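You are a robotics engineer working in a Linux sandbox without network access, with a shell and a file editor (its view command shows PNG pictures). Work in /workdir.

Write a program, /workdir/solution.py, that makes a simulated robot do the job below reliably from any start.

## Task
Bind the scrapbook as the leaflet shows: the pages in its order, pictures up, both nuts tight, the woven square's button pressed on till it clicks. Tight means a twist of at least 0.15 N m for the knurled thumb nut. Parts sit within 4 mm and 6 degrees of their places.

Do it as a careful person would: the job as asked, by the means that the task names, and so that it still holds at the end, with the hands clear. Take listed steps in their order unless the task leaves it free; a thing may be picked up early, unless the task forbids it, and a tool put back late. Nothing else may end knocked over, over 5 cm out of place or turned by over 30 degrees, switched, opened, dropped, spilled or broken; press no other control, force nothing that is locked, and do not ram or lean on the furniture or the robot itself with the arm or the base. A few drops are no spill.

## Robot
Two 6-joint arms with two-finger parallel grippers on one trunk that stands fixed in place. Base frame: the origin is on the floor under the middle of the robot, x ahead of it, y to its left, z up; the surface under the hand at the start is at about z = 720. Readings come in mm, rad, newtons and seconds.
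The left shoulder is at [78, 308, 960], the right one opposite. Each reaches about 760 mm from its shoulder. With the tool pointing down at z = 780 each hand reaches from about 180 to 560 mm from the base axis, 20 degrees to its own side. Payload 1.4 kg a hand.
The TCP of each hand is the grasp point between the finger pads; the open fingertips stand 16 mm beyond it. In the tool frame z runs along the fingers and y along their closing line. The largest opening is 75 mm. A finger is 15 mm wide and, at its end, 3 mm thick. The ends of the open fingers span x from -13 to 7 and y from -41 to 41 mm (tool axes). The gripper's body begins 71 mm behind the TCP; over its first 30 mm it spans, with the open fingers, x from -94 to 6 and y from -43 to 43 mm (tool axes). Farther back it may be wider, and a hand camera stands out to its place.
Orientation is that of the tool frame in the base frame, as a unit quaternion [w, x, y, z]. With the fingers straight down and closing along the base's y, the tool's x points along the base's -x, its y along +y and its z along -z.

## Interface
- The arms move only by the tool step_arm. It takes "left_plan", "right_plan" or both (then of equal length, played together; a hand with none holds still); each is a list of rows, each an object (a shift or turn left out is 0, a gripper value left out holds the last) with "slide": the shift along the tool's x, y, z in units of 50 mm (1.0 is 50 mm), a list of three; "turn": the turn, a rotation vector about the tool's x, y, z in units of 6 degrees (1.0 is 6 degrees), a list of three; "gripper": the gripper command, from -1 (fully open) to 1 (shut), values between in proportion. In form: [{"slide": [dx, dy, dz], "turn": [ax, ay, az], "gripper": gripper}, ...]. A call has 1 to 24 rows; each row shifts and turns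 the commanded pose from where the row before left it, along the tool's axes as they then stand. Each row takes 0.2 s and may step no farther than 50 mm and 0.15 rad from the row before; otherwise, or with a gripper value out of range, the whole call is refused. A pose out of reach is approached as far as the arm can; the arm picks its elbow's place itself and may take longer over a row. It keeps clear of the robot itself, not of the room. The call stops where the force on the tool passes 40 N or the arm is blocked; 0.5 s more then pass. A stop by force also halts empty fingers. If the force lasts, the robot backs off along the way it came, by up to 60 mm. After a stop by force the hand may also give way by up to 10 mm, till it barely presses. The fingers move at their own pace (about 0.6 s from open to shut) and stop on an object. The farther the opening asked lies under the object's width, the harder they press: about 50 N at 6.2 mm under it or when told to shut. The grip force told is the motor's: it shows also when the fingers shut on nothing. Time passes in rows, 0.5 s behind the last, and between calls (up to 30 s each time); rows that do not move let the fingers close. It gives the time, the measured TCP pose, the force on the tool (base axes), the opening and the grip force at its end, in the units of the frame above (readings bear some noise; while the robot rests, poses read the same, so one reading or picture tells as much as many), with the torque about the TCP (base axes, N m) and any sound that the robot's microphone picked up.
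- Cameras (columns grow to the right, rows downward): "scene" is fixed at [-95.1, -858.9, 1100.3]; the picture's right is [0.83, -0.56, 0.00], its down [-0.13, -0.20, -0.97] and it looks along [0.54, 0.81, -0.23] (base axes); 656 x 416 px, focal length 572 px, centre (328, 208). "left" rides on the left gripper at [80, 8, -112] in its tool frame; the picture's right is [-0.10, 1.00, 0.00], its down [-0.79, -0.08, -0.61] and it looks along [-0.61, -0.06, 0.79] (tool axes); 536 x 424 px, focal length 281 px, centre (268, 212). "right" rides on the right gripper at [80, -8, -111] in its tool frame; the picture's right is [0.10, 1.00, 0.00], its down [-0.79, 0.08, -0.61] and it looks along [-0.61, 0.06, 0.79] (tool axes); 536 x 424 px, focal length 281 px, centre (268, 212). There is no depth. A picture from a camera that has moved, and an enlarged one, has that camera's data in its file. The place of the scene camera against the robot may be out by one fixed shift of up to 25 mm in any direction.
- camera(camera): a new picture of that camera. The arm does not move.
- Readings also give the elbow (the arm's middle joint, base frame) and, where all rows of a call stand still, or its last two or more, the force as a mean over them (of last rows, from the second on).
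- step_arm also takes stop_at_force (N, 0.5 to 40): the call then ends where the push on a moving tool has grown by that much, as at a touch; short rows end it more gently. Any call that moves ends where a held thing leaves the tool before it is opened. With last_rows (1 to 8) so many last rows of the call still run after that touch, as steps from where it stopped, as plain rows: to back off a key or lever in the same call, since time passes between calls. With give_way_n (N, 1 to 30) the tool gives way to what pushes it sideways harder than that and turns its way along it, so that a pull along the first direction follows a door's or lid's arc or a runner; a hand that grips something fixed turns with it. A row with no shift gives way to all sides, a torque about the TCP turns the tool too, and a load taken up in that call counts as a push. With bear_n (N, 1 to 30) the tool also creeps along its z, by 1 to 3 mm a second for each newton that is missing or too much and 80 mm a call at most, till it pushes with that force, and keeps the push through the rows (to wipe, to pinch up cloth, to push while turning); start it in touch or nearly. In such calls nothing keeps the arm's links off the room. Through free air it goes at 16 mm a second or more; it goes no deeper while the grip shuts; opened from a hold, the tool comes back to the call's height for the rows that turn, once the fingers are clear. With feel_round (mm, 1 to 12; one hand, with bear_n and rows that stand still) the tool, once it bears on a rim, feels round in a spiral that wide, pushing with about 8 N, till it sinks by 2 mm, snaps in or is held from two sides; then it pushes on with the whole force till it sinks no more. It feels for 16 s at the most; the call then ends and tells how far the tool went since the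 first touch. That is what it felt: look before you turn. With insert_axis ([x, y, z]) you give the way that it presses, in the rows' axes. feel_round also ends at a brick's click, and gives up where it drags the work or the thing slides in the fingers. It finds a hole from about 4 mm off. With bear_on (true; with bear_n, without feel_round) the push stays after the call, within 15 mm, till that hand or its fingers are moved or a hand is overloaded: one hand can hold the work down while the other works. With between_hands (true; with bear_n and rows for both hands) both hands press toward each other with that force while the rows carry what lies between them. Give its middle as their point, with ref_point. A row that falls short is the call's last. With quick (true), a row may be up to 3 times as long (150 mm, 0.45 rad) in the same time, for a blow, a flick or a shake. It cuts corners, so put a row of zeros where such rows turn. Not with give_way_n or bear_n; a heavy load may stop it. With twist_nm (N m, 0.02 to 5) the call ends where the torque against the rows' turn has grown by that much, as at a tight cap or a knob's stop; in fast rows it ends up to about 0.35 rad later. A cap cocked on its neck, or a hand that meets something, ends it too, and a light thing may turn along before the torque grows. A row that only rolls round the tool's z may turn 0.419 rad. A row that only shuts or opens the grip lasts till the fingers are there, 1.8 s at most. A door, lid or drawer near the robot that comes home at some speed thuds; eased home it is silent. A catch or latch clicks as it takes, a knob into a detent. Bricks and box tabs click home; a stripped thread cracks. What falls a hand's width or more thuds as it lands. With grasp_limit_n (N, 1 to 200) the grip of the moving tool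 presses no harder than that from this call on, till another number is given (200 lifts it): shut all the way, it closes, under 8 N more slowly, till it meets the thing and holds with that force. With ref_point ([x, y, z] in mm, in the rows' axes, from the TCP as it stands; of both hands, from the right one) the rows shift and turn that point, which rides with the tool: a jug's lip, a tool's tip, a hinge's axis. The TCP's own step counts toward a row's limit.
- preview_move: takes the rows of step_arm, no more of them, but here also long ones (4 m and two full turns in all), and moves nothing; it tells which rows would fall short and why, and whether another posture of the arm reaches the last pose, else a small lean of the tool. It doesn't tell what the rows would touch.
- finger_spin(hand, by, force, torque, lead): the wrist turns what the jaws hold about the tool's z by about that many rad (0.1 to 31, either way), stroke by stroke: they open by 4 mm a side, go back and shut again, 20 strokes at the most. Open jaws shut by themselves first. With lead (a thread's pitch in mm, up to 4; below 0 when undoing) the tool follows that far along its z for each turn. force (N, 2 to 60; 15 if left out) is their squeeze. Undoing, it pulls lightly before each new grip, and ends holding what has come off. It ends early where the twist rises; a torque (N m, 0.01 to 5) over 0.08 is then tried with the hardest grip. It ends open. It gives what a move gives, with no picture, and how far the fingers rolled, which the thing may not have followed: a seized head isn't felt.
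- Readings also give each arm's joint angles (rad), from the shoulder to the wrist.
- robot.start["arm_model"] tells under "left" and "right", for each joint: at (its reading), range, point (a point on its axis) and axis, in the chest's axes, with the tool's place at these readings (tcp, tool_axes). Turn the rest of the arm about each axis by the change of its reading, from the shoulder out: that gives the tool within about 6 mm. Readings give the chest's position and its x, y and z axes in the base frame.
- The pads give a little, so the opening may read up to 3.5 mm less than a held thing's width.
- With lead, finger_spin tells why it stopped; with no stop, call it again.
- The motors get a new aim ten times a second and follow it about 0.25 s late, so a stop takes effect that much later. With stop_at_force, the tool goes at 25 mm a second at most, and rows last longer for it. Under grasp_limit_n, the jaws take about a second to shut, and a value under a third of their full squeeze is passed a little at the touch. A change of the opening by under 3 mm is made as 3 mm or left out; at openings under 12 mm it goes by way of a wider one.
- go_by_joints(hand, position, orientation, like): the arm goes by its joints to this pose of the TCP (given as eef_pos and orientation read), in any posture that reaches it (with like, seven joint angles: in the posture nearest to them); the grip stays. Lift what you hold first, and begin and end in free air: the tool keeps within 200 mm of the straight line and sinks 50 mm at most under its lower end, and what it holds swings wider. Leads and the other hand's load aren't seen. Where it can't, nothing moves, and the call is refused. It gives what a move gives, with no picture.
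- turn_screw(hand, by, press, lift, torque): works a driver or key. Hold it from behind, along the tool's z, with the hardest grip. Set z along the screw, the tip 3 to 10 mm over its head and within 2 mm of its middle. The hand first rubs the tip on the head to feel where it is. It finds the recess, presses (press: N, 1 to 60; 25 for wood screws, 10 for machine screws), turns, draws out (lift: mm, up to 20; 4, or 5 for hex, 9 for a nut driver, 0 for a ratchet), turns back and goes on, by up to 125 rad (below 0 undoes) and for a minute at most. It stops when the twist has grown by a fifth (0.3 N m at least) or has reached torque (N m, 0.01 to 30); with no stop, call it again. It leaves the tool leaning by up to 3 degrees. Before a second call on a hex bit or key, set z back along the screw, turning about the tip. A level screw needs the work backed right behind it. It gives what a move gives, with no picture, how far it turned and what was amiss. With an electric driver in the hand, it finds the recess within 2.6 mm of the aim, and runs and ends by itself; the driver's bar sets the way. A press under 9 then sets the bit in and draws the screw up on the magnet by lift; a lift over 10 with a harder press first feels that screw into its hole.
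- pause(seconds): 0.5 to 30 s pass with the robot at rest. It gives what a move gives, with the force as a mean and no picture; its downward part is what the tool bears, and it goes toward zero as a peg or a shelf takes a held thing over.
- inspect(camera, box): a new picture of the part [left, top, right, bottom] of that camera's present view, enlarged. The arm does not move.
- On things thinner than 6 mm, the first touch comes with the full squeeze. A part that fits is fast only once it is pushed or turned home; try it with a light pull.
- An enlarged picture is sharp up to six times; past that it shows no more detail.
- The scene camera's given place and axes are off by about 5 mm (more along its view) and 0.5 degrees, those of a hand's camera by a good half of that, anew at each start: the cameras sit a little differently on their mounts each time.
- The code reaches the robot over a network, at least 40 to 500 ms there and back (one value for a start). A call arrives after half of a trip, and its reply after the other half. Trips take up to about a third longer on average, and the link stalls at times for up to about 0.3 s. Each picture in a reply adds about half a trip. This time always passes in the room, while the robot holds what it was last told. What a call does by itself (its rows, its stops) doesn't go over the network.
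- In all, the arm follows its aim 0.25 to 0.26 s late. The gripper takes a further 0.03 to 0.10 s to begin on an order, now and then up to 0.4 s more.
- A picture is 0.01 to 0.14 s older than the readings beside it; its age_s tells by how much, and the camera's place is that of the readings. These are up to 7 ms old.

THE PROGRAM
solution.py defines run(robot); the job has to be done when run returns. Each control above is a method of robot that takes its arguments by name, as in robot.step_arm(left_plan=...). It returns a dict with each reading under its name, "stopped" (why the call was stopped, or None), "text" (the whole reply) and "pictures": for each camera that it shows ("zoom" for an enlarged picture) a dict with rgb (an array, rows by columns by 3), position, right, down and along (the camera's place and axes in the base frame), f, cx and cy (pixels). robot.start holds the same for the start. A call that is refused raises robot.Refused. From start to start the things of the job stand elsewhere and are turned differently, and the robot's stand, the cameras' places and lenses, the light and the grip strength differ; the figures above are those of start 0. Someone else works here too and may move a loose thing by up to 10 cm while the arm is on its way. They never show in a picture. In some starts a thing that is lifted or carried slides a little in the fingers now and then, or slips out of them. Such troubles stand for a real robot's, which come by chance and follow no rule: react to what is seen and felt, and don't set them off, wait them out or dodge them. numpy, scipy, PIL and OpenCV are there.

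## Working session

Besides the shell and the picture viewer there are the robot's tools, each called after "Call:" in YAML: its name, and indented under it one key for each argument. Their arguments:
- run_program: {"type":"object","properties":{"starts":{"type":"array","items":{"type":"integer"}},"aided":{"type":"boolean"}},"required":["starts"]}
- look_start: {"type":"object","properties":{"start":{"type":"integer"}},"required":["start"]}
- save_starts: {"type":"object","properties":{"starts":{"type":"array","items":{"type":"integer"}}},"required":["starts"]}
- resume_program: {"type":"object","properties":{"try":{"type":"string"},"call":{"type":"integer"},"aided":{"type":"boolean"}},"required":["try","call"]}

Start 0 reads:
time: 0.0
left_eef_pos: [289.9, 418.4, 993.3]
left_orientation: [-0.004, -0.003, 1.0, 0.005]
left_contact_force: [0.4, -0.2, -0.2]
left_torque: [-0.01, -0.03, 0.01]
left_grip_width: 74.9
left_gripper_force: 0.1
left_joint angles: [-0.401, 0.103, 0.0, 1.665, 1.375, 1.583, -0.396]
left_elbow: [103.9, 318.0, 1222.9]
right_eef_pos: [277.5, -574.4, 949.9]
right_orientation: [0.001, 0.002, 1.0, -0.005]
right_contact_force: [-0.2, 0.2, -0.8]
right_torque: [0.05, 0.0, -0.03]
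right_grip_width: 74.9
right_gripper_force: 0.1
right_joint angles: [-0.806, 0.408, 0.0, 1.45, 1.274, 1.578, -0.803]
right_elbow: [146.0, -389.9, 1202.0]
chest position: [-0.1, 0.0, 959.9]
chest axes: [[1.0, 0.0, 0.0], [0.0, 1.0, 0.0], [0.0, 0.0, 1.0]]
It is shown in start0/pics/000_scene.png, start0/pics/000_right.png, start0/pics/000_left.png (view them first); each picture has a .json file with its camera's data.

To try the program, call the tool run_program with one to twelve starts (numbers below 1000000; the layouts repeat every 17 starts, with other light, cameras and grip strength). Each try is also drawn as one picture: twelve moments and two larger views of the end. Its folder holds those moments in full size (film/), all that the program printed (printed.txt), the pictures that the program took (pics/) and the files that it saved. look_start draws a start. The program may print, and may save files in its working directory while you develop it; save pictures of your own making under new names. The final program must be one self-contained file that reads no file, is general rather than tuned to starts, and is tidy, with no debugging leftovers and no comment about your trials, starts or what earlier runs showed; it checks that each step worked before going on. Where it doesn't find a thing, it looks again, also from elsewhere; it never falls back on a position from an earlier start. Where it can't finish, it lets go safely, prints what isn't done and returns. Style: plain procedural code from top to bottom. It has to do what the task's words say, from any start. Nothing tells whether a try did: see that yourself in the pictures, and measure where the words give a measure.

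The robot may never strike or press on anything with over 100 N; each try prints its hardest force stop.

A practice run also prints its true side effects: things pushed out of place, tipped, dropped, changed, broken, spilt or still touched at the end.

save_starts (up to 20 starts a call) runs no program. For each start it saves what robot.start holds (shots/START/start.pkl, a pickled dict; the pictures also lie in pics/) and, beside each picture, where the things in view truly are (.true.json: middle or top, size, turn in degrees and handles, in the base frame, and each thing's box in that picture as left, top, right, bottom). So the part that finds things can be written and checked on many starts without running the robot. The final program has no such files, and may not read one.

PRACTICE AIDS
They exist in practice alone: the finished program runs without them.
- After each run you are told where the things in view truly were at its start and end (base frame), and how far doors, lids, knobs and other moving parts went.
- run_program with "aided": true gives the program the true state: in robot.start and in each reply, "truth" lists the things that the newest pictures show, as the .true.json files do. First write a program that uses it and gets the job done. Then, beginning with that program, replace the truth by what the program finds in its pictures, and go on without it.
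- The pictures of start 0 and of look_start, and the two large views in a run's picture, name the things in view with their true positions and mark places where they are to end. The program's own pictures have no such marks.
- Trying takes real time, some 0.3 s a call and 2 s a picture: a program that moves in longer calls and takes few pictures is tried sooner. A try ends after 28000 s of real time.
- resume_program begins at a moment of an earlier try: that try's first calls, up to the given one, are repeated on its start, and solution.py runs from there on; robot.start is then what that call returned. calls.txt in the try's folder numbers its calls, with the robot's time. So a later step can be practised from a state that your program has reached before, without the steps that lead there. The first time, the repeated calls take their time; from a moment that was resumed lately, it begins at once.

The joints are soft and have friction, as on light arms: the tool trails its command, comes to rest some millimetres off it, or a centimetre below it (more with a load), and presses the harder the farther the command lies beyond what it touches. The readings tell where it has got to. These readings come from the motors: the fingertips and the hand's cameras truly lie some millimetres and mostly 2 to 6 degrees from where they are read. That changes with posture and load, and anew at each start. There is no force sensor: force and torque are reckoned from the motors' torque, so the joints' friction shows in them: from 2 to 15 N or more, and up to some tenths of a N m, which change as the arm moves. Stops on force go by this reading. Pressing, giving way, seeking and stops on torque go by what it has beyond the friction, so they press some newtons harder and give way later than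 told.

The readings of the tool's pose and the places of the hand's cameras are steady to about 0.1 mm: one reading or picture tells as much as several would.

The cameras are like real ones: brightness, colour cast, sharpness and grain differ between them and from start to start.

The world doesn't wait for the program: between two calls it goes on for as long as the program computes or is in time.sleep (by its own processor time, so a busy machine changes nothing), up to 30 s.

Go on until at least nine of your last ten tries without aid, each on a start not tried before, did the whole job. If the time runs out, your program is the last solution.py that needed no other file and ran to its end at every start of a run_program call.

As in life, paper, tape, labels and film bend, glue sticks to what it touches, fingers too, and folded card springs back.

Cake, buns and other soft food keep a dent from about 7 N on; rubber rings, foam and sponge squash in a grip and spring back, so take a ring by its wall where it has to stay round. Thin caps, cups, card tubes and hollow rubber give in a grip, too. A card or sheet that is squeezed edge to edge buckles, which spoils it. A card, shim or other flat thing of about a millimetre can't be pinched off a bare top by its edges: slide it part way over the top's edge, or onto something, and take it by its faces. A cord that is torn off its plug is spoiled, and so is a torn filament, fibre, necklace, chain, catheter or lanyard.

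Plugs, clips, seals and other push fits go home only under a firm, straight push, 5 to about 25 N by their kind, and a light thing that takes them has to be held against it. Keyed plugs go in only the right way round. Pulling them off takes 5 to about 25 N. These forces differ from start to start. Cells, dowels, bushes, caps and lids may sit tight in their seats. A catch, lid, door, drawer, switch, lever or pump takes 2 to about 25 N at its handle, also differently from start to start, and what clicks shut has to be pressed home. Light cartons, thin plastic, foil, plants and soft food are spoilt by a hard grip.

```bash
cd /workdir; ls -laR . | head -50; cat start0/pics/*.json; nproc; free -g; python3 -c "import cv2, scipy, numpy; print(cv2.__version__, scipy.__version__, numpy.__version__)"
```

```text
.:
total 16
drwxr-xr-x  4 agent agent 4096 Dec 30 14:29 .
drwxr-xr-x 22 root  root  4096 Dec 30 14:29 ..
drwxr-xr-x  2 agent agent 4096 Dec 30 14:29 pics
drwxr-xr-x  3 agent agent 4096 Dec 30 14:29 start0

./pics:
total 8
drwxr-xr-x 2 agent agent 4096 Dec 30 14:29 .
drwxr-xr-x 4 agent agent 4096 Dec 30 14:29 ..

./start0:
total 12
drwxr-xr-x 3 agent agent 4096 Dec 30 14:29 .
drwxr-xr-x 4 agent agent 4096 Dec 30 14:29 ..
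drwxr-xr-x 2 agent agent 4096 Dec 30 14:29 pics

./start0/pics:
total 1112
drwxr-xr-x 2 agent agent   4096 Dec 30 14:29 .
drwxr-xr-x 3 agent agent   4096 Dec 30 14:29 ..
-rw-r--r-- 1 agent agent    197 Jan  1  1970 000_left.json
-rw-r--r-- 1 agent agent 342291 Jan  1  1970 000_left.png
-rw-r--r-- 1 agent agent    197 Jan  1  1970 000_right.json
-rw-r--r-- 1 agent agent 387827 Jan  1  1970 000_right.png
-rw-r--r-- 1 agent agent    195 Jan  1  1970 000_scene.json
-rw-r--r-- 1 agent agent 384622 Jan  1  1970 000_scene.png
{"position": [211.3, 424.3, 1105.3], "right": [0.0942, 0.9955, 0.0098], "down": [0.7918, -0.0809, 0.6055], "along": [0.6035, -0.0493, -0.7958], "f": 280.9, "cx": 268.0, "cy": 212.0, "age_s": 0.107}{"position": [197.8, -581.6, 1060.3], "right": [-0.0924, 0.9956, -0.0113], "down": [0.786, 0.0799, 0.6132], "along": [0.6113, 0.0477, -0.7899], "f": 280.9, "cx": 268.0, "cy": 212.0, "age_s": 0.078}{"position": [-95.1, -858.9, 1100.3], "right": [0.8319, -0.555, 0.0], "down": [-0.1301, -0.195, -0.9721], "along": [0.5395, 0.8087, -0.2344], "f": 571.5, "cx": 328.0, "cy": 208.0, "age_s": 0.092}2
               total        used        free      shared  buff/cache   available
Mem:               3           0           3           0           0           3
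Swap:              0           0           0
4.12.0 1.16.1 2.3.5
```

View /workdir/start0/pics/000_scene.png

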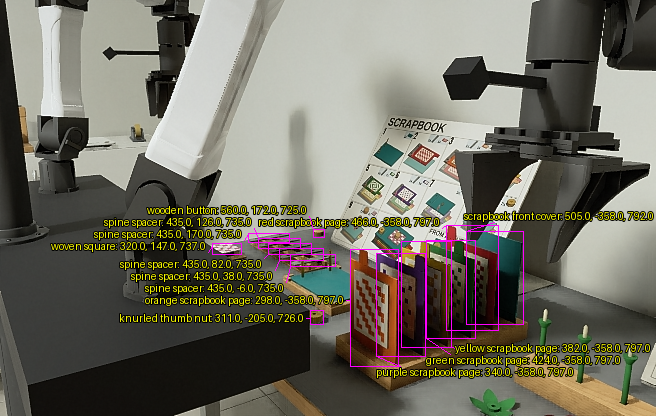

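View /workdir/start0/pics/000_right.png

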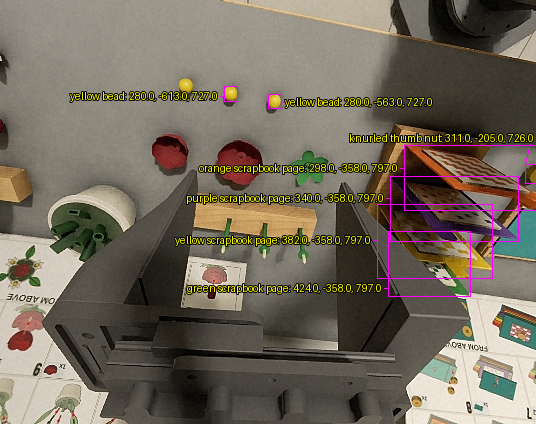

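View /workdir/start0/pics/000_left.png

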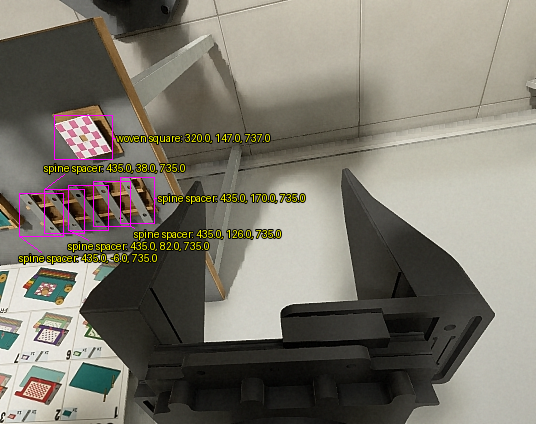

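Call:
save_starts:
  starts: [0,1,2,3,4,5,6,7,8,9,10,11,12,13,14,15,16]

```text
shots/0: start.pkl, pics/000_scene.true.json, pics/000_right.true.json, pics/000_left.true.json
shots/1: start.pkl, pics/000_scene.true.json, pics/000_right.true.json, pics/000_left.true.json
shots/2: start.pkl, pics/000_scene.true.json, pics/000_right.true.json, pics/000_left.true.json
shots/3: start.pkl, pics/000_scene.true.json, pics/000_right.true.json, pics/000_left.true.json
shots/4: start.pkl, pics/000_scene.true.json, pics/000_right.true.json, pics/000_left.true.json
shots/5: start.pkl, pics/000_scene.true.json, pics/000_right.true.json, pics/000_left.true.json
shots/6: start.pkl, pics/000_scene.true.json, pics/000_right.true.json, pics/000_left.true.json
shots/7: start.pkl, pics/000_scene.true.json, pics/000_right.true.json, pics/000_left.true.json
shots/8: start.pkl, pics/000_scene.true.json, pics/000_right.true.json, pics/000_left.true.json
shots/9: start.pkl, pics/000_scene.true.json, pics/000_right.true.json, pics/000_left.true.json
shots/10: start.pkl, pics/000_scene.true.json, pics/000_right.true.json, pics/000_left.true.json
shots/11: start.pkl, pics/000_scene.true.json, pics/000_right.true.json, pics/000_left.true.json
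shots/12: start.pkl, pics/000_scene.true.json, pics/000_right.true.json, pics/000_left.true.json
shots/13: start.pkl, pics/000_scene.true.json, pics/000_right.true.json, pics/000_left.true.json
shots/14: start.pkl, pics/000_scene.true.json, pics/000_right.true.json, pics/000_left.true.json
shots/15: start.pkl, pics/000_scene.true.json, pics/000_right.true.json, pics/000_left.true.json
shots/16: start.pkl, pics/000_scene.true.json, pics/000_right.true.json, pics/000_left.true.json
```

```bash
cd /workdir; ls shots/0 shots/0/pics; cat shots/0/pics/*.true.json; python3 -c "
import pickle
s=pickle.load(open('shots/0/start.pkl','rb'))
for k,v in s.items():
    if k!='pictures': print(k,':',v)
"
```

```text
shots/0:
pics
start.pkl

shots/0/pics:
000_left.json
000_left.png
000_left.true.json
000_right.json
000_right.png
000_right.true.json
000_scene.json
000_scene.png
000_scene.true.json
{"time_s": 0.0, "things": [{"name": "red scrapbook page", "centre": [466.0, -358.0, 797.0], "size": [143.0, 90.0, 5.0], "yaw": 180.0, "tilt": 91, "foot_top_z": [726.0, 869.0]}, {"name": "spine spacer", "centre": [435.0, 170.0, 735.0], "size": [16.0, 90.0, 3.0], "yaw": -91.0, "tilt": 0, "foot_top_z": [734.0, 737.0], "box": [120, 177, 154, 223]}, {"name": "orange scrapbook page", "centre": [298.0, -358.0, 797.0], "size": [143.0, 90.0, 5.0], "yaw": 180.0, "tilt": 91, "foot_top_z": [726.0, 869.0]}, {"name": "spine spacer", "centre": [435.0, 126.0, 735.0], "size": [16.0, 90.0, 3.0], "yaw": -90.0, "tilt": 0, "foot_top_z": [734.0, 737.0], "box": [93, 181, 130, 226]}, {"name": "yellow scrapbook page", "centre": [382.0, -358.0, 797.0], "size": [143.0, 90.0, 5.0], "yaw": 180.0, "tilt": 91, "foot_top_z": [726.0, 869.0]}, {"name": "spine spacer", "centre": [435.0, 82.0, 735.0], "size": [16.0, 90.0, 3.0],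 "yaw": -89.0, "tilt": 0, "foot_top_z": [734.0, 737.0], "box": [68, 185, 108, 230]}, {"name": "green scrapbook page", "centre": [424.0, -358.0, 797.0], "size": [143.0, 90.0, 5.0], "yaw": -180.0, "tilt": 91, "foot_top_z": [726.0, 869.0]}, {"name": "spine spacer", "centre": [435.0, 38.0, 735.0], "size": [16.0, 90.0, 3.0], "yaw": -91.0, "tilt": 0, "foot_top_z": [734.0, 737.0], "box": [44, 189, 84, 233]}, {"name": "purple scrapbook page", "centre": [340.0, -358.0, 797.0], "size": [143.0, 90.0, 5.0], "yaw": -180.0, "tilt": 91, "foot_top_z": [726.0, 869.0]}, {"name": "spine spacer", "centre": [435.0, -6.0, 735.0], "size": [16.0, 90.0, 3.0], "yaw": -90.0, "tilt": 0, "foot_top_z": [734.0, 737.0], "box": [19, 193, 63, 236]}, {"name": "scrapbook front cover", "centre": [505.0, -358.0, 792.0], "size": [133.0, 96.0, 13.0], "yaw": 180.0, "tilt": 90, "foot_top_z": [726.0, 859.0]}, {"name": "woven square", "centre": [320.0, 147.0, 737.0], "size": [54.0, 54.0, 3.0], "yaw": -86.0, "tilt": 0, "foot_top_z": [736.0, 739.0], "box": [54, 115, 112, 159]}, {"name": "wooden button", "centre": [560.0, 172.0, 725.0], "size": [24.0, 24.0, 11.0], "yaw": -17.0, "tilt": 0, "foot_top_z": [720.0, 731.0]}, {"name": "knurled thumb nut", "centre": [311.0, -205.0, 726.0], "size": [25.0, 25.0, 12.0], "yaw": 41.0, "tilt": 0, "foot_top_z": [720.0, 732.0]}, {"name": "yellow bead", "centre": [280.0, -563.0, 727.0], "size": [15.0, 15.0, 14.0], "yaw": 0.0, "tilt": 0, "foot_top_z": [720.0, 733.0]}, {"name": "yellow bead", "centre": [280.0, -613.0, 727.0], "size": [15.0, 15.0, 14.0], "yaw": 0.0, "tilt": 0, "foot_top_z": [720.0, 733.0]}]}{"time_s": 0.0, "things": [{"name": "red scrapbook page", "centre": [466.0, -358.0, 797.0], "size": [143.0, 90.0, 5.0], "yaw": 180.0, "tilt": 91, "foot_top_z": [726.0, 869.0]}, {"name":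 "spine spacer", "centre": [435.0, 170.0, 735.0], "size": [16.0, 90.0, 3.0], "yaw": -91.0, "tilt": 0, "foot_top_z": [734.0, 737.0]}, {"name": "orange scrapbook page", "centre": [298.0, -358.0, 797.0], "size": [143.0, 90.0, 5.0], "yaw": 180.0, "tilt": 91, "foot_top_z": [726.0, 869.0], "box": [404, 145, 536, 210]}, {"name": "spine spacer", "centre": [435.0, 126.0, 735.0], "size": [16.0, 90.0, 3.0], "yaw": -90.0, "tilt": 0, "foot_top_z": [734.0, 737.0]}, {"name": "yellow scrapbook page", "centre": [382.0, -358.0, 797.0], "size": [143.0, 90.0, 5.0], "yaw": 180.0, "tilt": 91, "foot_top_z": [726.0, 869.0], "box": [377, 204, 492, 278]}, {"name": "spine spacer", "centre": [435.0, 82.0, 735.0], "size": [16.0, 90.0, 3.0], "yaw": -89.0, "tilt": 0, "foot_top_z": [734.0, 737.0]}, {"name": "green scrapbook page", "centre": [424.0, -358.0, 797.0], "size": [143.0, 90.0, 5.0], "yaw": -180.0, "tilt": 91, "foot_top_z": [726.0, 869.0], "box": [388, 231, 470, 296]}, {"name": "spine spacer", "centre": [435.0, 38.0, 735.0], "size": [16.0, 90.0, 3.0], "yaw": -91.0, "tilt": 0, "foot_top_z": [734.0, 737.0]}, {"name": "purple scrapbook page", "centre": [340.0, -358.0, 797.0], "size": [143.0, 90.0, 5.0], "yaw": -180.0, "tilt": 91, "foot_top_z": [726.0, 869.0], "box": [390, 176, 518, 241]}, {"name": "spine spacer", "centre": [435.0, -6.0, 735.0], "size": [16.0, 90.0, 3.0], "yaw": -90.0, "tilt": 0, "foot_top_z": [734.0, 737.0]}, {"name": "scrapbook front cover", "centre": [505.0, -358.0, 792.0], "size": [133.0, 96.0, 13.0], "yaw": 180.0, "tilt": 90, "foot_top_z": [726.0, 859.0]}, {"name": "woven square", "centre": [320.0, 147.0, 737.0], "size": [54.0, 54.0, 3.0], "yaw": -86.0, "tilt": 0, "foot_top_z": [736.0, 739.0]}, {"name": "wooden button", "centre": [560.0, 172.0, 725.0], "size": [24.0, 24.0, 11.0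], "yaw": -17.0, "tilt": 0, "foot_top_z": [720.0, 731.0]}, {"name": "knurled thumb nut", "centre": [311.0, -205.0, 726.0], "size": [25.0, 25.0, 12.0], "yaw": 41.0, "tilt": 0, "foot_top_z": [720.0, 732.0], "box": [525, 164, 536, 183]}, {"name": "yellow bead", "centre": [280.0, -563.0, 727.0], "size": [15.0, 15.0, 14.0], "yaw": 0.0, "tilt": 0, "foot_top_z": [720.0, 733.0], "box": [268, 94, 281, 108]}, {"name": "yellow bead", "centre": [280.0, -613.0, 727.0], "size": [15.0, 15.0, 14.0], "yaw": 0.0, "tilt": 0, "foot_top_z": [720.0, 733.0], "box": [224, 86, 237, 101]}]}{"time_s": 0.0, "things": [{"name": "red scrapbook page", "centre": [466.0, -358.0, 797.0], "size": [143.0, 90.0, 5.0], "yaw": 180.0, "tilt": 91, "foot_top_z": [726.0, 869.0], "box": [446, 225, 498, 330]}, {"name": "spine spacer", "centre": [435.0, 170.0, 735.0], "size": [16.0, 90.0, 3.0], "yaw": -91.0, "tilt": 0, "foot_top_z": [734.0, 737.0], "box": [248, 233, 289, 242]}, {"name": "orange scrapbook page", "centre": [298.0, -358.0, 797.0], "size": [143.0, 90.0, 5.0], "yaw": 180.0, "tilt": 91, "foot_top_z": [726.0, 869.0], "box": [350, 249, 398, 366]}, {"name": "spine spacer", "centre": [435.0, 126.0, 735.0], "size": [16.0, 90.0, 3.0], "yaw": -90.0, "tilt": 0, "foot_top_z": [734.0, 737.0], "box": [258, 238, 300, 248]}, {"name": "yellow scrapbook page", "centre": [382.0, -358.0, 797.0], "size": [143.0, 90.0, 5.0], "yaw": 180.0, "tilt": 91, "foot_top_z": [726.0, 869.0], "box": [401, 241, 451, 347]}, {"name": "spine spacer", "centre": [435.0, 82.0, 735.0], "size": [16.0, 90.0, 3.0], "yaw": -89.0, "tilt": 0, "foot_top_z": [734.0, 737.0], "box": [268, 243, 311, 254]}, {"name": "green scrapbook page", "centre": [424.0, -358.0, 797.0], "size": [143.0, 90.0, 5.0], "yaw": -180.0, "tilt": 91, "foot_top_z": [726.0, 869.0],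 "box": [426, 240, 475, 338]}, {"name": "spine spacer", "centre": [435.0, 38.0, 735.0], "size": [16.0, 90.0, 3.0], "yaw": -91.0, "tilt": 0, "foot_top_z": [734.0, 737.0], "box": [279, 248, 323, 260]}, {"name": "purple scrapbook page", "centre": [340.0, -358.0, 797.0], "size": [143.0, 90.0, 5.0], "yaw": -180.0, "tilt": 91, "foot_top_z": [726.0, 869.0], "box": [376, 253, 425, 356]}, {"name": "spine spacer", "centre": [435.0, -6.0, 735.0], "size": [16.0, 90.0, 3.0], "yaw": -90.0, "tilt": 0, "foot_top_z": [734.0, 737.0], "box": [290, 254, 335, 266]}, {"name": "scrapbook front cover", "centre": [505.0, -358.0, 792.0], "size": [133.0, 96.0, 13.0], "yaw": 180.0, "tilt": 90, "foot_top_z": [726.0, 859.0], "box": [466, 231, 523, 324]}, {"name": "woven square", "centre": [320.0, 147.0, 737.0], "size": [54.0, 54.0, 3.0], "yaw": -86.0, "tilt": 0, "foot_top_z": [736.0, 739.0], "box": [212, 243, 241, 254]}, {"name": "wooden button", "centre": [560.0, 172.0, 725.0], "size": [24.0, 24.0, 11.0], "yaw": -17.0, "tilt": 0, "foot_top_z": [720.0, 731.0], "box": [313, 229, 324, 237]}, {"name": "knurled thumb nut", "centre": [311.0, -205.0, 726.0], "size": [25.0, 25.0, 12.0], "yaw": 41.0, "tilt": 0, "foot_top_z": [720.0, 732.0], "box": [310, 310, 323, 324]}, {"name": "yellow bead", "centre": [280.0, -563.0, 727.0], "size": [15.0, 15.0, 14.0], "yaw": 0.0, "tilt": 0, "foot_top_z": [720.0, 733.0]}, {"name": "yellow bead", "centre": [280.0, -613.0, 727.0], "size": [15.0, 15.0, 14.0], "yaw": 0.0, "tilt": 0, "foot_top_z": [720.0, 733.0]}]}stopped : None
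text : time: 0.0
left_eef_pos: [289.9, 418.4, 993.3]
left_orientation: [-0.004, -0.003, 1.0, 0.005]
left_contact_force: [0.4, -0.2, -0.2]
left_torque: [-0.01, -0.03, 0.01]
left_grip_width: 74.9
left_gripper_force: 0.1
left_joint angles: [-0.401, 0.103, 0.0, 1.665, 1.375, 1.583, -0.396]
left_elbow: [103.9, 318.0, 1222.9]
right_eef_pos: [277.5, -574.4, 949.9]
right_orientation: [0.001, 0.002, 1.0, -0.005]
right_contact_force: [-0.2, 0.2, -0.8]
right_torque: [0.05, 0.0, -0.03]
right_grip_width: 74.9
right_gripper_force: 0.1
right_joint angles: [-0.806, 0.408, 0.0, 1.45, 1.274, 1.578, -0.803]
right_elbow: [146.0, -389.9, 1202.0]
chest position: [-0.1, 0.0, 959.9]
chest axes: [[1.0, 0.0, 0.0], [0.0, 1.0, 0.0], [0.0, 0.0, 1.0]]
time : 0.0
left_eef_pos : [289.9, 418.4, 993.3]
left_orientation : [-0.004, -0.003, 1.0, 0.005]
left_contact_force : [0.4, -0.2, -0.2]
left_torque : [-0.01, -0.03, 0.01]
left_grip_width : 74.9
left_gripper_force : 0.1
left_joint angles : [-0.401, 0.103, 0.0, 1.665, 1.375, 1.583, -0.396]
left_elbow : [103.9, 318.0, 1222.9]
right_eef_pos : [277.5, -574.4, 949.9]
right_orientation : [0.001, 0.002, 1.0, -0.005]
right_contact_force : [-0.2, 0.2, -0.8]
right_torque : [0.05, 0.0, -0.03]
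right_grip_width : 74.9
right_gripper_force : 0.1
right_joint angles : [-0.806, 0.408, 0.0, 1.45, 1.274, 1.578, -0.803]
right_elbow : [146.0, -389.9, 1202.0]
chest position : [-0.1, 0.0, 959.9]
chest axes : [[1.0, 0.0, 0.0], [0.0, 1.0, 0.0], [0.0, 0.0, 1.0]]
arm_model : {'left': {'at': [-0.4016, 0.1035, 0.0, 1.66574, 1.37514, 1.58336, -0.39706], 'range': [[-2.58309, 3.01942], [-1.53589, 2.05949], [0.0, 0.0], [0.03491, 3.05433], [-1.53589, 1.53589], [0.03491, 3.10669], [-2.05949, 2.05949]], 'point': [[60.0, 300.0, -40.9], [78.4, 307.8, 0.0], [78.4, 307.8, 0.0], [103.5, 318.5, 262.6], [335.5, 417.0, 273.1], [371.7, 432.3, 199.0], [335.0, 417.3, 163.8]], 'axis': [[0.0, 0.0, -1.0], [-0.3908, 0.9205, 0.0], [0.0, 0.0, 0.0], [-0.3908, 0.9205, 0.0], [-0.3908, 0.9205, 0.0], [0.9205, 0.3908, -0.003], [0.0076, -0.0104, 0.9999]], 'slides': [False, False, False, False, False, False, False], 'tcp': [290.0, 418.4, 33.1], 'tool_axes': [[-1.0, -0.0046, 0.0076], [-0.0045, 0.9999, 0.0104], [-0.0076, 0.0104, -0.9999]]}, 'right': {'at': [-0.80704, 0.40876, 0.0, 1.44985, 1.27374, 1.5769, -0.8032], 'range': [[-2.58309, 3.01942], [-1.53589, 2.05949], [0.0, 0.0], [0.03491, 3.05433], [-1.53589, 1.53589], [0.03491, 3.10669], [-2.05949, 2.05949]], 'point': [[60.0, -300.0, -40.9], [73.9, -314.4, 0.0], [73.9, -314.4, 0.0], [146.4, -390.2, 242.3], [320.7, -572.2, 230.3], [348.5, -601.2, 156.6], [321.2, -573.1, 121.0]], 'axis': [[0.0, 0.0, 1.0], [0.7222, 0.6917, 0.0], [0.0, 0.0, 0.0], [0.7222, 0.6917, 0.0], [0.7222, 0.6917, 0.0], [-0.6917, 0.7222, -0.0093], [0.002, -0.011, -0.9999]], 'slides': [False, False, False, False, False, False, False], 'tcp': [277.5, -574.3, -10.1], 'tool_axes': [[-1.0, 0.0038, -0.0021], [0.0038, 0.9999, -0.011], [0.002, -0.011, -0.9999]]}}
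```

```bash
cd /workdir; python3 -c "
from PIL import Image
ims=[Image.open(f'shots/{i}/pics/000_scene.png') for i in range(17)]
W=Image.new('RGB',(656*3,416*3))
for i in range(9): W.paste(ims[i],(656*(i%3),416*(i//3)))
W.save('pics/m1.png')
W=Image.new('RGB',(656*3,416*3))
for i in range(8): W.paste(ims[i+9],(656*(i%3),416*(i//3)))
W.save('pics/m2.png')
"
```

```text
(no output)
```

View /workdir/pics/m1.png

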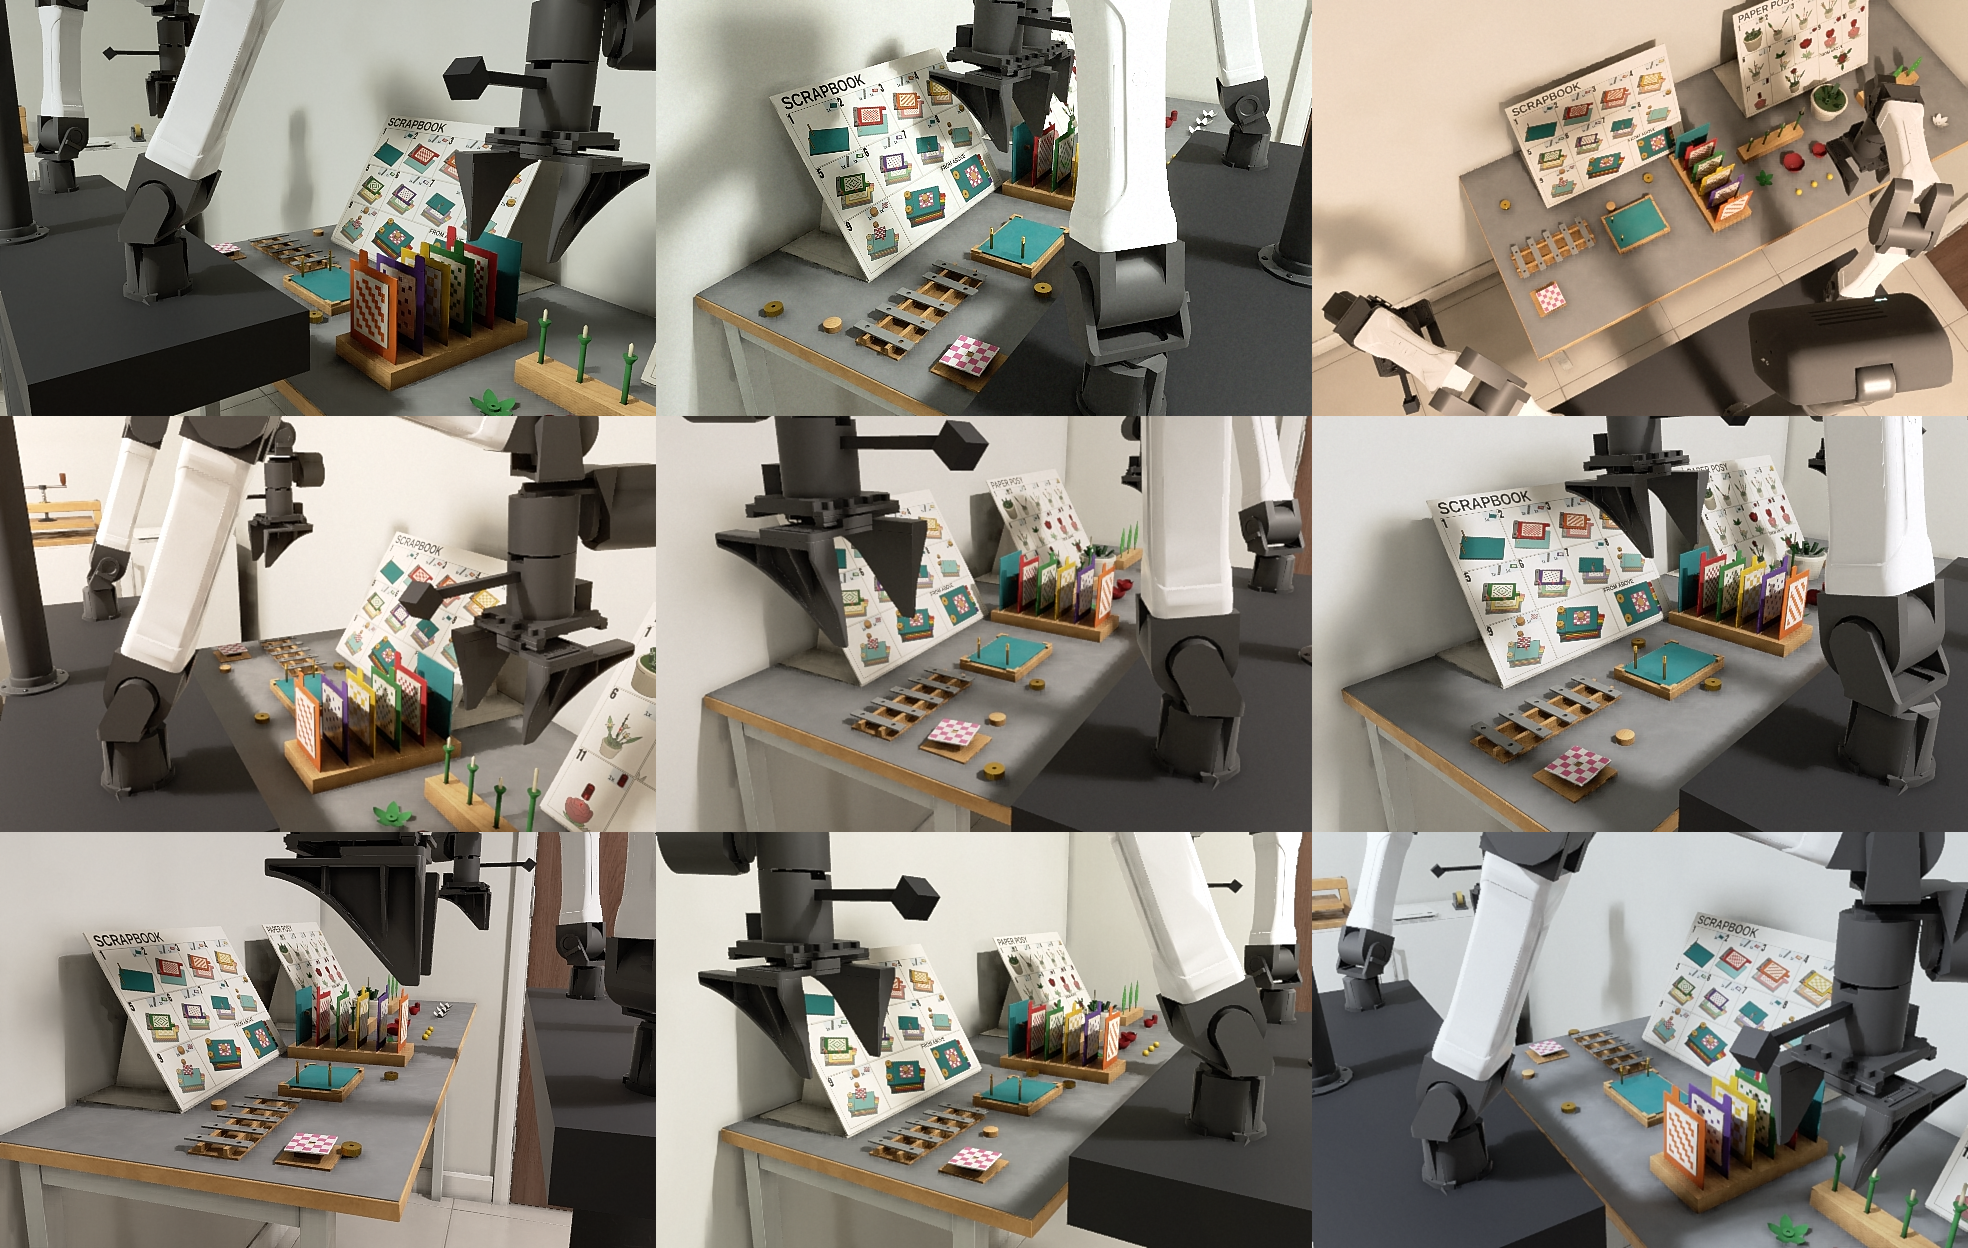

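View /workdir/pics/m2.png

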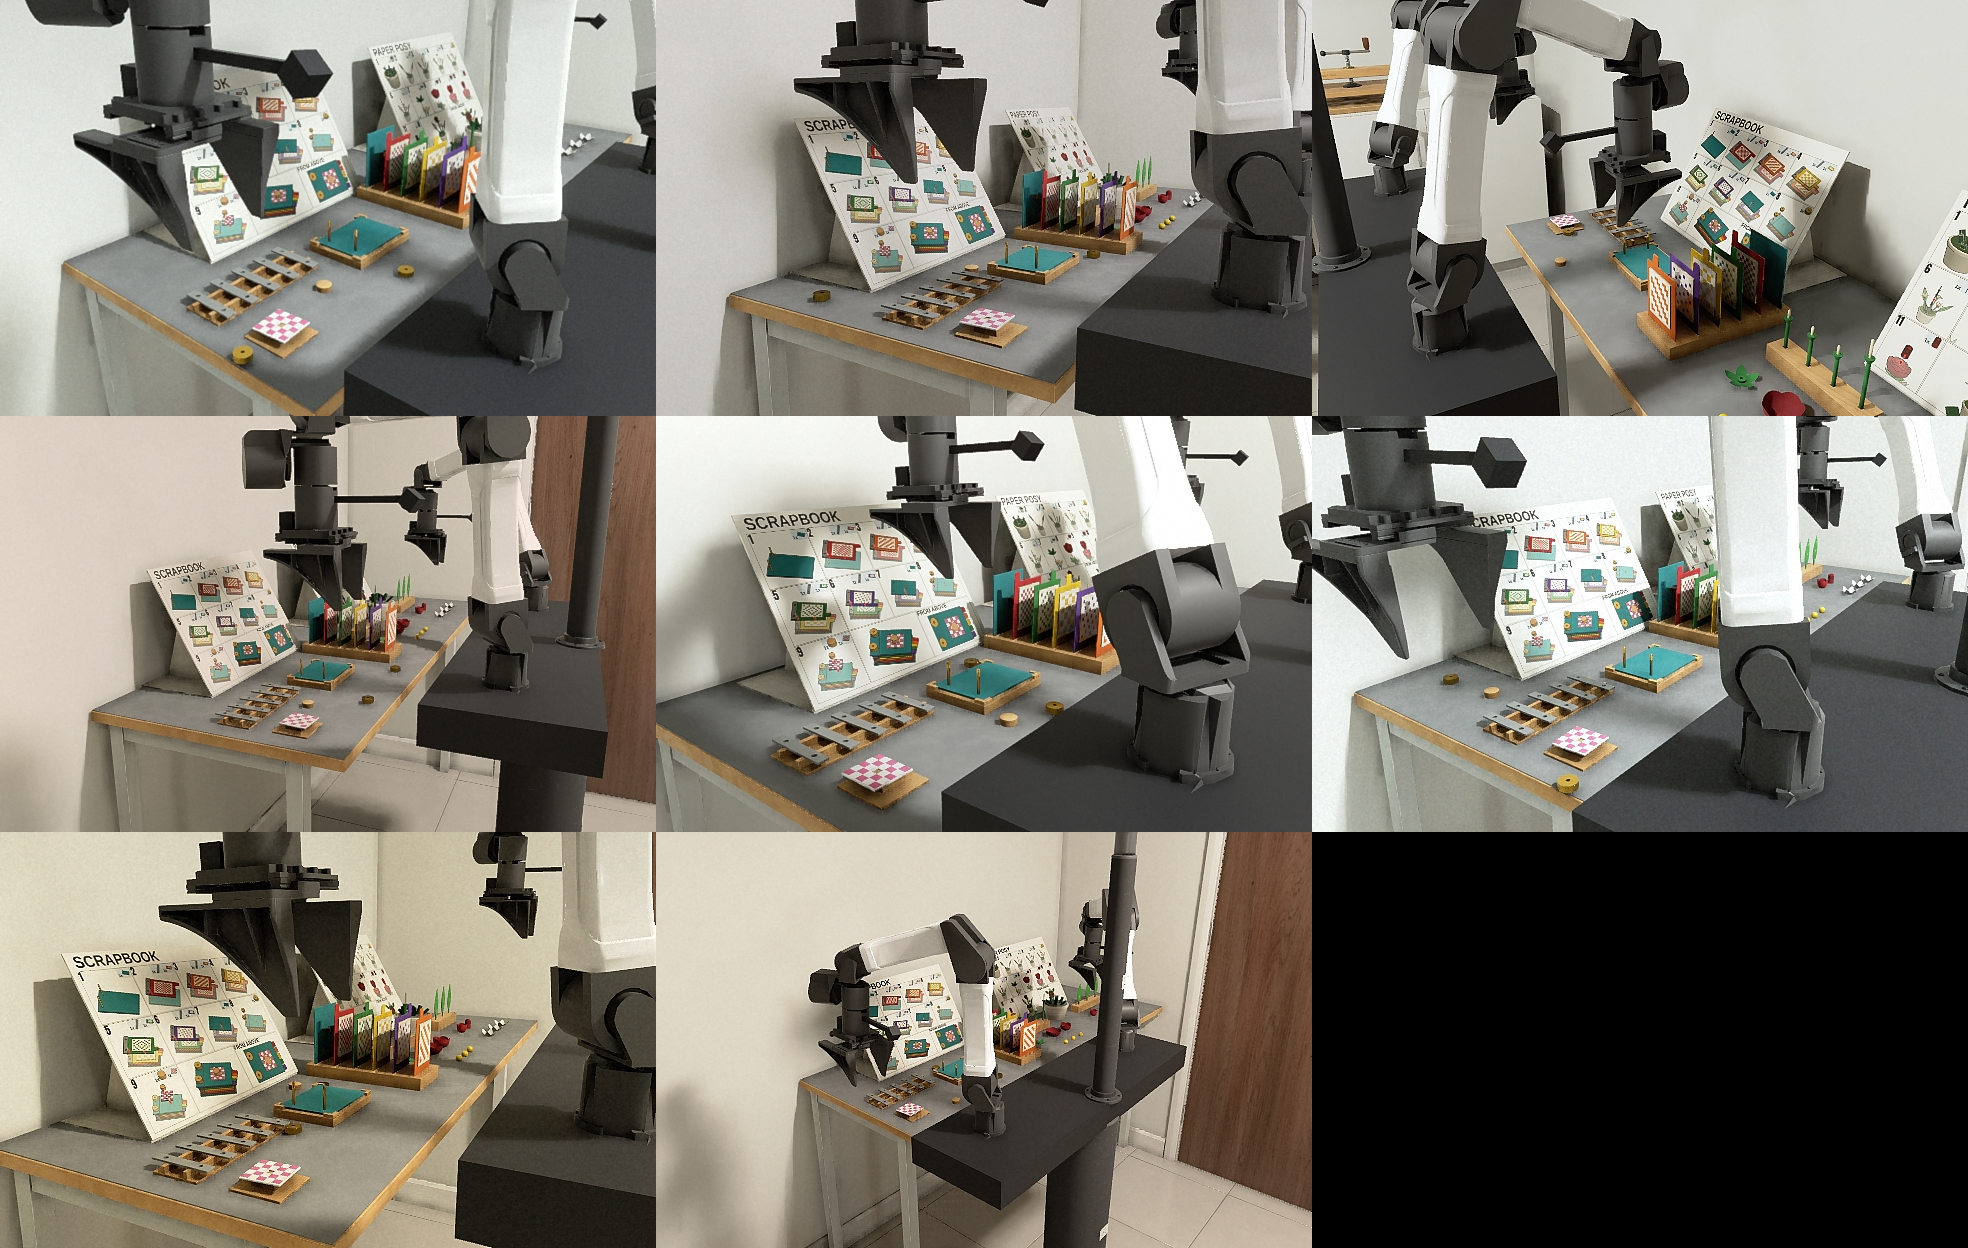

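```bash
cd /workdir; python3 -c "
import json,pickle
for i in range(17):
    t=json.load(open(f'shots/{i}/pics/000_scene.true.json'))
    s=pickle.load(open(f'shots/{i}/start.pkl','rb'))
    print(i, s['left_eef_pos'], s['right_eef_pos'], s['pictures']['scene']['position'],s['pictures']['scene']['f'], s['chest position'])
    print('   ',' | '.join('%s %d,%d,%d y%d'%(x['name'].replace('scrapbook ','').replace('spine ','')[:8],*x['centre'],x['yaw']) for x in t['things']))
"
```

```text
0 [289.9, 418.4, 993.3] [277.5, -574.4, 949.9] [ -95.1 -858.9 1100.3] 571.5 [-0.1, 0.0, 959.9]
    red page 466,-358,797 y180 | spacer 435,170,735 y-91 | orange p 298,-358,797 y180 | spacer 435,126,735 y-90 | yellow p 382,-358,797 y180 | spacer 435,82,735 y-89 | green pa 424,-358,797 y-180 | spacer 435,38,735 y-91 | purple p 340,-358,797 y-180 | spacer 435,-6,735 y-90 | front co 505,-358,792 y180 | woven sq 320,147,737 y-86 | wooden b 560,172,725 y-17 | knurled  311,-205,726 y41 | yellow b 280,-563,727 y0 | yellow b 280,-613,727 y0
1 [263.6, 77.2, 987.3] [347.2, -190.1, 947.2] [ -21.6  655.6 1231.8] 571.5 [0.1, 0.1, 959.9]
    red page 416,-308,797 y180 | spacer 385,220,735 y-91 | spacer 385,176,735 y-90 | yellow p 332,-308,797 y-180 | spacer 385,132,735 y-89 | green pa 374,-308,797 y-180 | spacer 378,81,735 y-92 | purple p 290,-308,797 y-180 | spacer 385,44,735 y-90 | front co 455,-308,792 y-180 | woven sq 270,197,737 y-86 | wooden b 465,230,725 y-165 | knurled  259,16,726 y-52 | knurled  558,247,726 y136 | back cov 345,-83,756 y-90 | leaflet 593,-84,853 y-89
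2 [342.4, 504.7, 950.7] [253.0, -478.3, 993.6] [ -11.   216.4 2111.8] 571.5 [0.0, -0.1, 959.9]
    red page 566,-258,797 y180 | spacer 535,270,735 y-91 | orange p 398,-258,797 y180 | spacer 535,226,735 y-90 | yellow p 482,-258,797 y180 | spacer 535,182,735 y-89 | green pa 524,-258,797 y-180 | spacer 535,138,735 y-91 | purple p 440,-258,797 y-180 | spacer 535,94,735 y-90 | front co 605,-258,792 y180 | woven sq 414,240,737 y-88 | wooden b 572,0,725 y11 | knurled  598,-125,726 y-134 | knurled  701,245,726 y-42 | yellow b 380,-463,727 y0
3 [381.4, 301.8, 947.7] [366.4, -459.6, 946.0] [  31.4 -831.6 1200.6] 571.5 [-0.1, 0.0, 960.0]
    red page 466,-158,797 y180 | spacer 435,370,735 y-91 | orange p 298,-158,797 y180 | spacer 435,326,735 y-90 | yellow p 382,-158,797 y180 | spacer 435,282,735 y-89 | green pa 424,-158,797 y-180 | spacer 435,238,735 y-91 | purple p 340,-158,797 y-180 | spacer 435,194,735 y-90 | front co 505,-158,792 y180 | woven sq 320,347,737 y-86 | wooden b 284,265,725 y137 | knurled  506,179,726 y-129 | knurled  285,16,726 y92 | long ste 440,-448,791 y-90
4 [283.0, 435.5, 988.9] [296.9, -558.4, 948.8] [  -3.6  749.4 1148.1] 571.5 [0.0, -0.1, 960.1]
    red page 516,-308,797 y180 | spacer 485,220,735 y-91 | orange p 348,-308,797 y180 | spacer 485,176,735 y-90 | yellow p 432,-308,797 y180 | spacer 485,132,735 y-89 | green pa 474,-308,797 y-180 | spacer 485,88,735 y-91 | purple p 390,-308,797 y-180 | spacer 485,44,735 y-90 | front co 555,-308,792 y180 | woven sq 374,195,737 y-78 | wooden b 352,118,725 y-148 | knurled  291,234,726 y166 | knurled  351,-10,726 y-17 | yellow b 330,-563,727 y0
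5 [321.6, 230.1, 987.1] [365.3, -471.8, 948.6] [ -27.4  710.6 1142.8] 556.2 [-0.0, 0.1, 959.9]
    red page 516,-158,797 y180 | spacer 485,370,735 y-91 | orange p 348,-158,797 y180 | spacer 485,326,735 y-90 | yellow p 432,-158,797 y180 | spacer 485,282,735 y-89 | green pa 474,-158,797 y-180 | spacer 485,238,735 y-91 | purple p 390,-158,797 y-180 | spacer 485,194,735 y-90 | front co 555,-158,792 y180 | woven sq 365,346,737 y-83 | wooden b 374,256,725 y109 | knurled  550,20,726 y8 | knurled  364,67,726 y7 | long ste 490,-448,791 y-90
6 [267.0, 455.6, 982.4] [258.5, -469.6, 993.8] [ 200.3  878.9 1036. ] 571.5 [-0.1, 0.0, 960.0]
    red page 566,-258,797 y180 | spacer 535,270,735 y-91 | orange p 398,-258,797 y180 | spacer 535,226,735 y-90 | yellow p 482,-258,797 y180 | spacer 535,182,735 y-89 | green pa 524,-258,797 y-180 | spacer 535,138,735 y-91 | purple p 440,-258,797 y-180 | spacer 535,94,735 y-90 | front co 605,-258,792 y180 | woven sq 420,247,737 y-86 | wooden b 614,121,725 y107 | knurled  375,227,726 y171 | knurled  392,-112,726 y2 | yellow b 380,-463,727 y0
7 [333.5, 514.9, 948.7] [259.0, -470.8, 984.6] [  -2.6  855.7 1077.9] 571.5 [0.1, -0.2, 960.1]
    red page 516,-258,797 y180 | spacer 485,270,735 y-91 | orange p 348,-258,797 y180 | spacer 485,226,735 y-90 | yellow p 432,-258,797 y180 | spacer 485,182,735 y-89 | green pa 474,-258,797 y-180 | spacer 485,138,735 y-91 | purple p 390,-258,797 y-180 | spacer 485,94,735 y-90 | front co 555,-258,792 y180 | woven sq 365,253,737 y-84 | wooden b 408,137,725 y164 | knurled  488,-179,726 y-108 | knurled  393,-144,726 y-172 | yellow b 330,-463,727 y0
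8 [354.6, 489.8, 948.7] [297.6, -558.7, 948.2] [ -42.3 -820.6 1241.5] 571.5 [-0.1, -0.0, 960.0]
    red page 516,-308,797 y180 | spacer 485,220,735 y-91 | orange p 348,-308,797 y180 | spacer 485,176,735 y-90 | yellow p 432,-308,797 y180 | spacer 485,132,735 y-89 | green pa 474,-308,797 y-180 | spacer 485,88,735 y-91 | purple p 390,-308,797 y-180 | spacer 485,44,735 y-90 | front co 555,-308,792 y180 | woven sq 370,197,737 y-86 | wooden b 299,124,725 y-170 | knurled  463,259,726 y29 | knurled  307,-38,726 y-162 | yellow b 330,-563,727 y0
9 [251.8, 476.6, 997.5] [342.2, -505.5, 946.7] [ -76.7  748.5 1201.4] 571.5 [-0.0, 0.2, 959.9]
    red page 516,-208,797 y180 | spacer 485,320,735 y-91 | orange p 348,-208,797 y180 | spacer 485,276,735 y-90 | yellow p 432,-208,797 y180 | spacer 485,232,735 y-89 | green pa 474,-208,797 y-180 | spacer 485,188,735 y-91 | purple p 390,-208,797 y-180 | spacer 485,144,735 y-90 | front co 555,-208,792 y180 | woven sq 370,297,737 y-86 | wooden b 401,170,725 y-99 | knurled  374,363,726 y160 | knurled  326,57,726 y-138 | long ste 490,-498,791 y-90
10 [285.4, 427.3, 972.3] [233.9, -493.3, 1011.0] [  25.1  793.7 1041.4] 571.5 [-0.1, 0.0, 960.0]
    red page 516,-308,797 y180 | spacer 485,220,735 y-91 | orange p 348,-308,797 y180 | spacer 485,176,735 y-90 | yellow p 432,-308,797 y180 | spacer 485,132,735 y-89 | green pa 474,-308,797 y-180 | spacer 485,88,735 y-91 | purple p 390,-308,797 y-180 | spacer 485,44,735 y-90 | front co 555,-308,792 y180 | woven sq 378,195,737 y-87 | wooden b 530,-9,725 y140 | knurled  647,225,726 y-25 | knurled  380,-203,726 y127 | yellow b 330,-513,727 y0
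11 [338.4, 509.5, 948.1] [339.1, -201.3, 947.1] [   0.  -952.5 1306.3] 571.5 [0.1, 0.2, 960.0]
    red page 566,-258,797 y180 | spacer 535,270,735 y-91 | orange p 398,-258,797 y180 | spacer 535,226,735 y-90 | yellow p 482,-258,797 y180 | spacer 535,182,735 y-89 | green pa 524,-258,797 y-180 | spacer 535,138,735 y-91 | purple p 440,-258,797 y-180 | spacer 535,94,735 y-90 | front co 605,-258,792 y180 | woven sq 420,247,737 y-86 | wooden b 345,73,725 y-176 | knurled  411,201,726 y-180 | knurled  580,-126,726 y167 | back cov 495,-33,756 y-90
12 [251.9, 476.8, 1017.3] [341.5, -505.0, 948.7] [ -23.5 1178.3 1170.4] 571.5 [0.1, 0.0, 960.1]
    red page 566,-208,797 y180 | spacer 535,320,735 y-91 | orange p 398,-208,797 y180 | spacer 535,276,735 y-90 | yellow p 482,-208,797 y180 | spacer 535,232,735 y-89 | green pa 524,-208,797 y-180 | spacer 535,188,735 y-91 | purple p 440,-208,797 y-180 | spacer 535,144,735 y-90 | front co 605,-208,792 y180 | woven sq 416,297,737 y-94 | wooden b 450,189,725 y65 | knurled  344,124,726 y32 | knurled  351,-96,726 y84 | yellow b 380,-513,727 y0
13 [364.9, 149.8, 947.6] [337.0, -512.8, 948.8] [ -52.3  669.2 1072.7] 571.5 [0.1, -0.2, 960.0]
    red page 516,-208,797 y180 | spacer 485,320,735 y-91 | orange p 348,-208,797 y180 | spacer 485,276,735 y-90 | yellow p 432,-208,797 y180 | spacer 485,232,735 y-89 | green pa 474,-208,797 y-180 | spacer 485,188,735 y-91 | purple p 390,-208,797 y-180 | spacer 485,144,735 y-90 | front co 555,-208,792 y180 | woven sq 374,302,737 y-91 | wooden b 351,89,725 y10 | knurled  528,-54,726 y145 | knurled  319,22,726 y-27 | long ste 490,-498,791 y-90
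14 [280.3, 442.2, 981.4] [302.9, -552.1, 949.8] [ -85.3  697.4 1124.3] 571.5 [0.0, -0.1, 960.0]
    red page 516,-308,797 y180 | spacer 485,220,735 y-91 | orange p 348,-308,797 y180 | spacer 485,176,735 y-90 | yellow p 432,-308,797 y180 | spacer 485,132,735 y-89 | green pa 474,-308,797 y-180 | spacer 485,88,735 y-91 | purple p 390,-308,797 y-180 | spacer 485,44,735 y-90 | front co 555,-308,792 y180 | woven sq 370,197,737 y-86 | wooden b 601,152,725 y43 | knurled  694,161,726 y74 | knurled  326,269,726 y77 | yellow b 330,-563,727 y0
15 [264.4, 461.1, 983.8] [262.7, -468.7, 1008.9] [  62.1  829.8 1048.6] 571.5 [0.0, 0.1, 960.1]
    red page 566,-208,797 y180 | spacer 535,320,735 y-91 | orange p 398,-208,797 y180 | spacer 535,276,735 y-90 | yellow p 482,-208,797 y180 | spacer 535,232,735 y-89 | green pa 524,-208,797 y-180 | spacer 535,188,735 y-91 | purple p 440,-208,797 y-180 | spacer 535,144,735 y-90 | front co 605,-208,792 y180 | woven sq 420,297,737 y-86 | wooden b 600,-63,725 y32 | knurled  485,135,726 y63 | knurled  550,-80,726 y-177 | yellow b 380,-463,727 y0
16 [281.1, 433.9, 969.4] [296.4, -559.1, 948.9] [-619.  1127.4 1507. ] 571.5 [-0.2, 0.1, 960.0]
    red page 566,-308,797 y180 | spacer 535,220,735 y-91 | orange p 398,-308,797 y180 | spacer 535,176,735 y-90 | yellow p 482,-308,797 y180 | spacer 535,132,735 y-89 | green pa 524,-308,797 y-180 | spacer 535,88,735 y-91 | purple p 440,-308,797 y-180 | spacer 535,44,735 y-90 | front co 605,-308,792 y180 | woven sq 421,204,737 y-85 | wooden b 374,70,725 y-138 | knurled  572,-48,726 y68 | yellow b 380,-563,727 y0 | yellow b 380,-613,727 y0
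```

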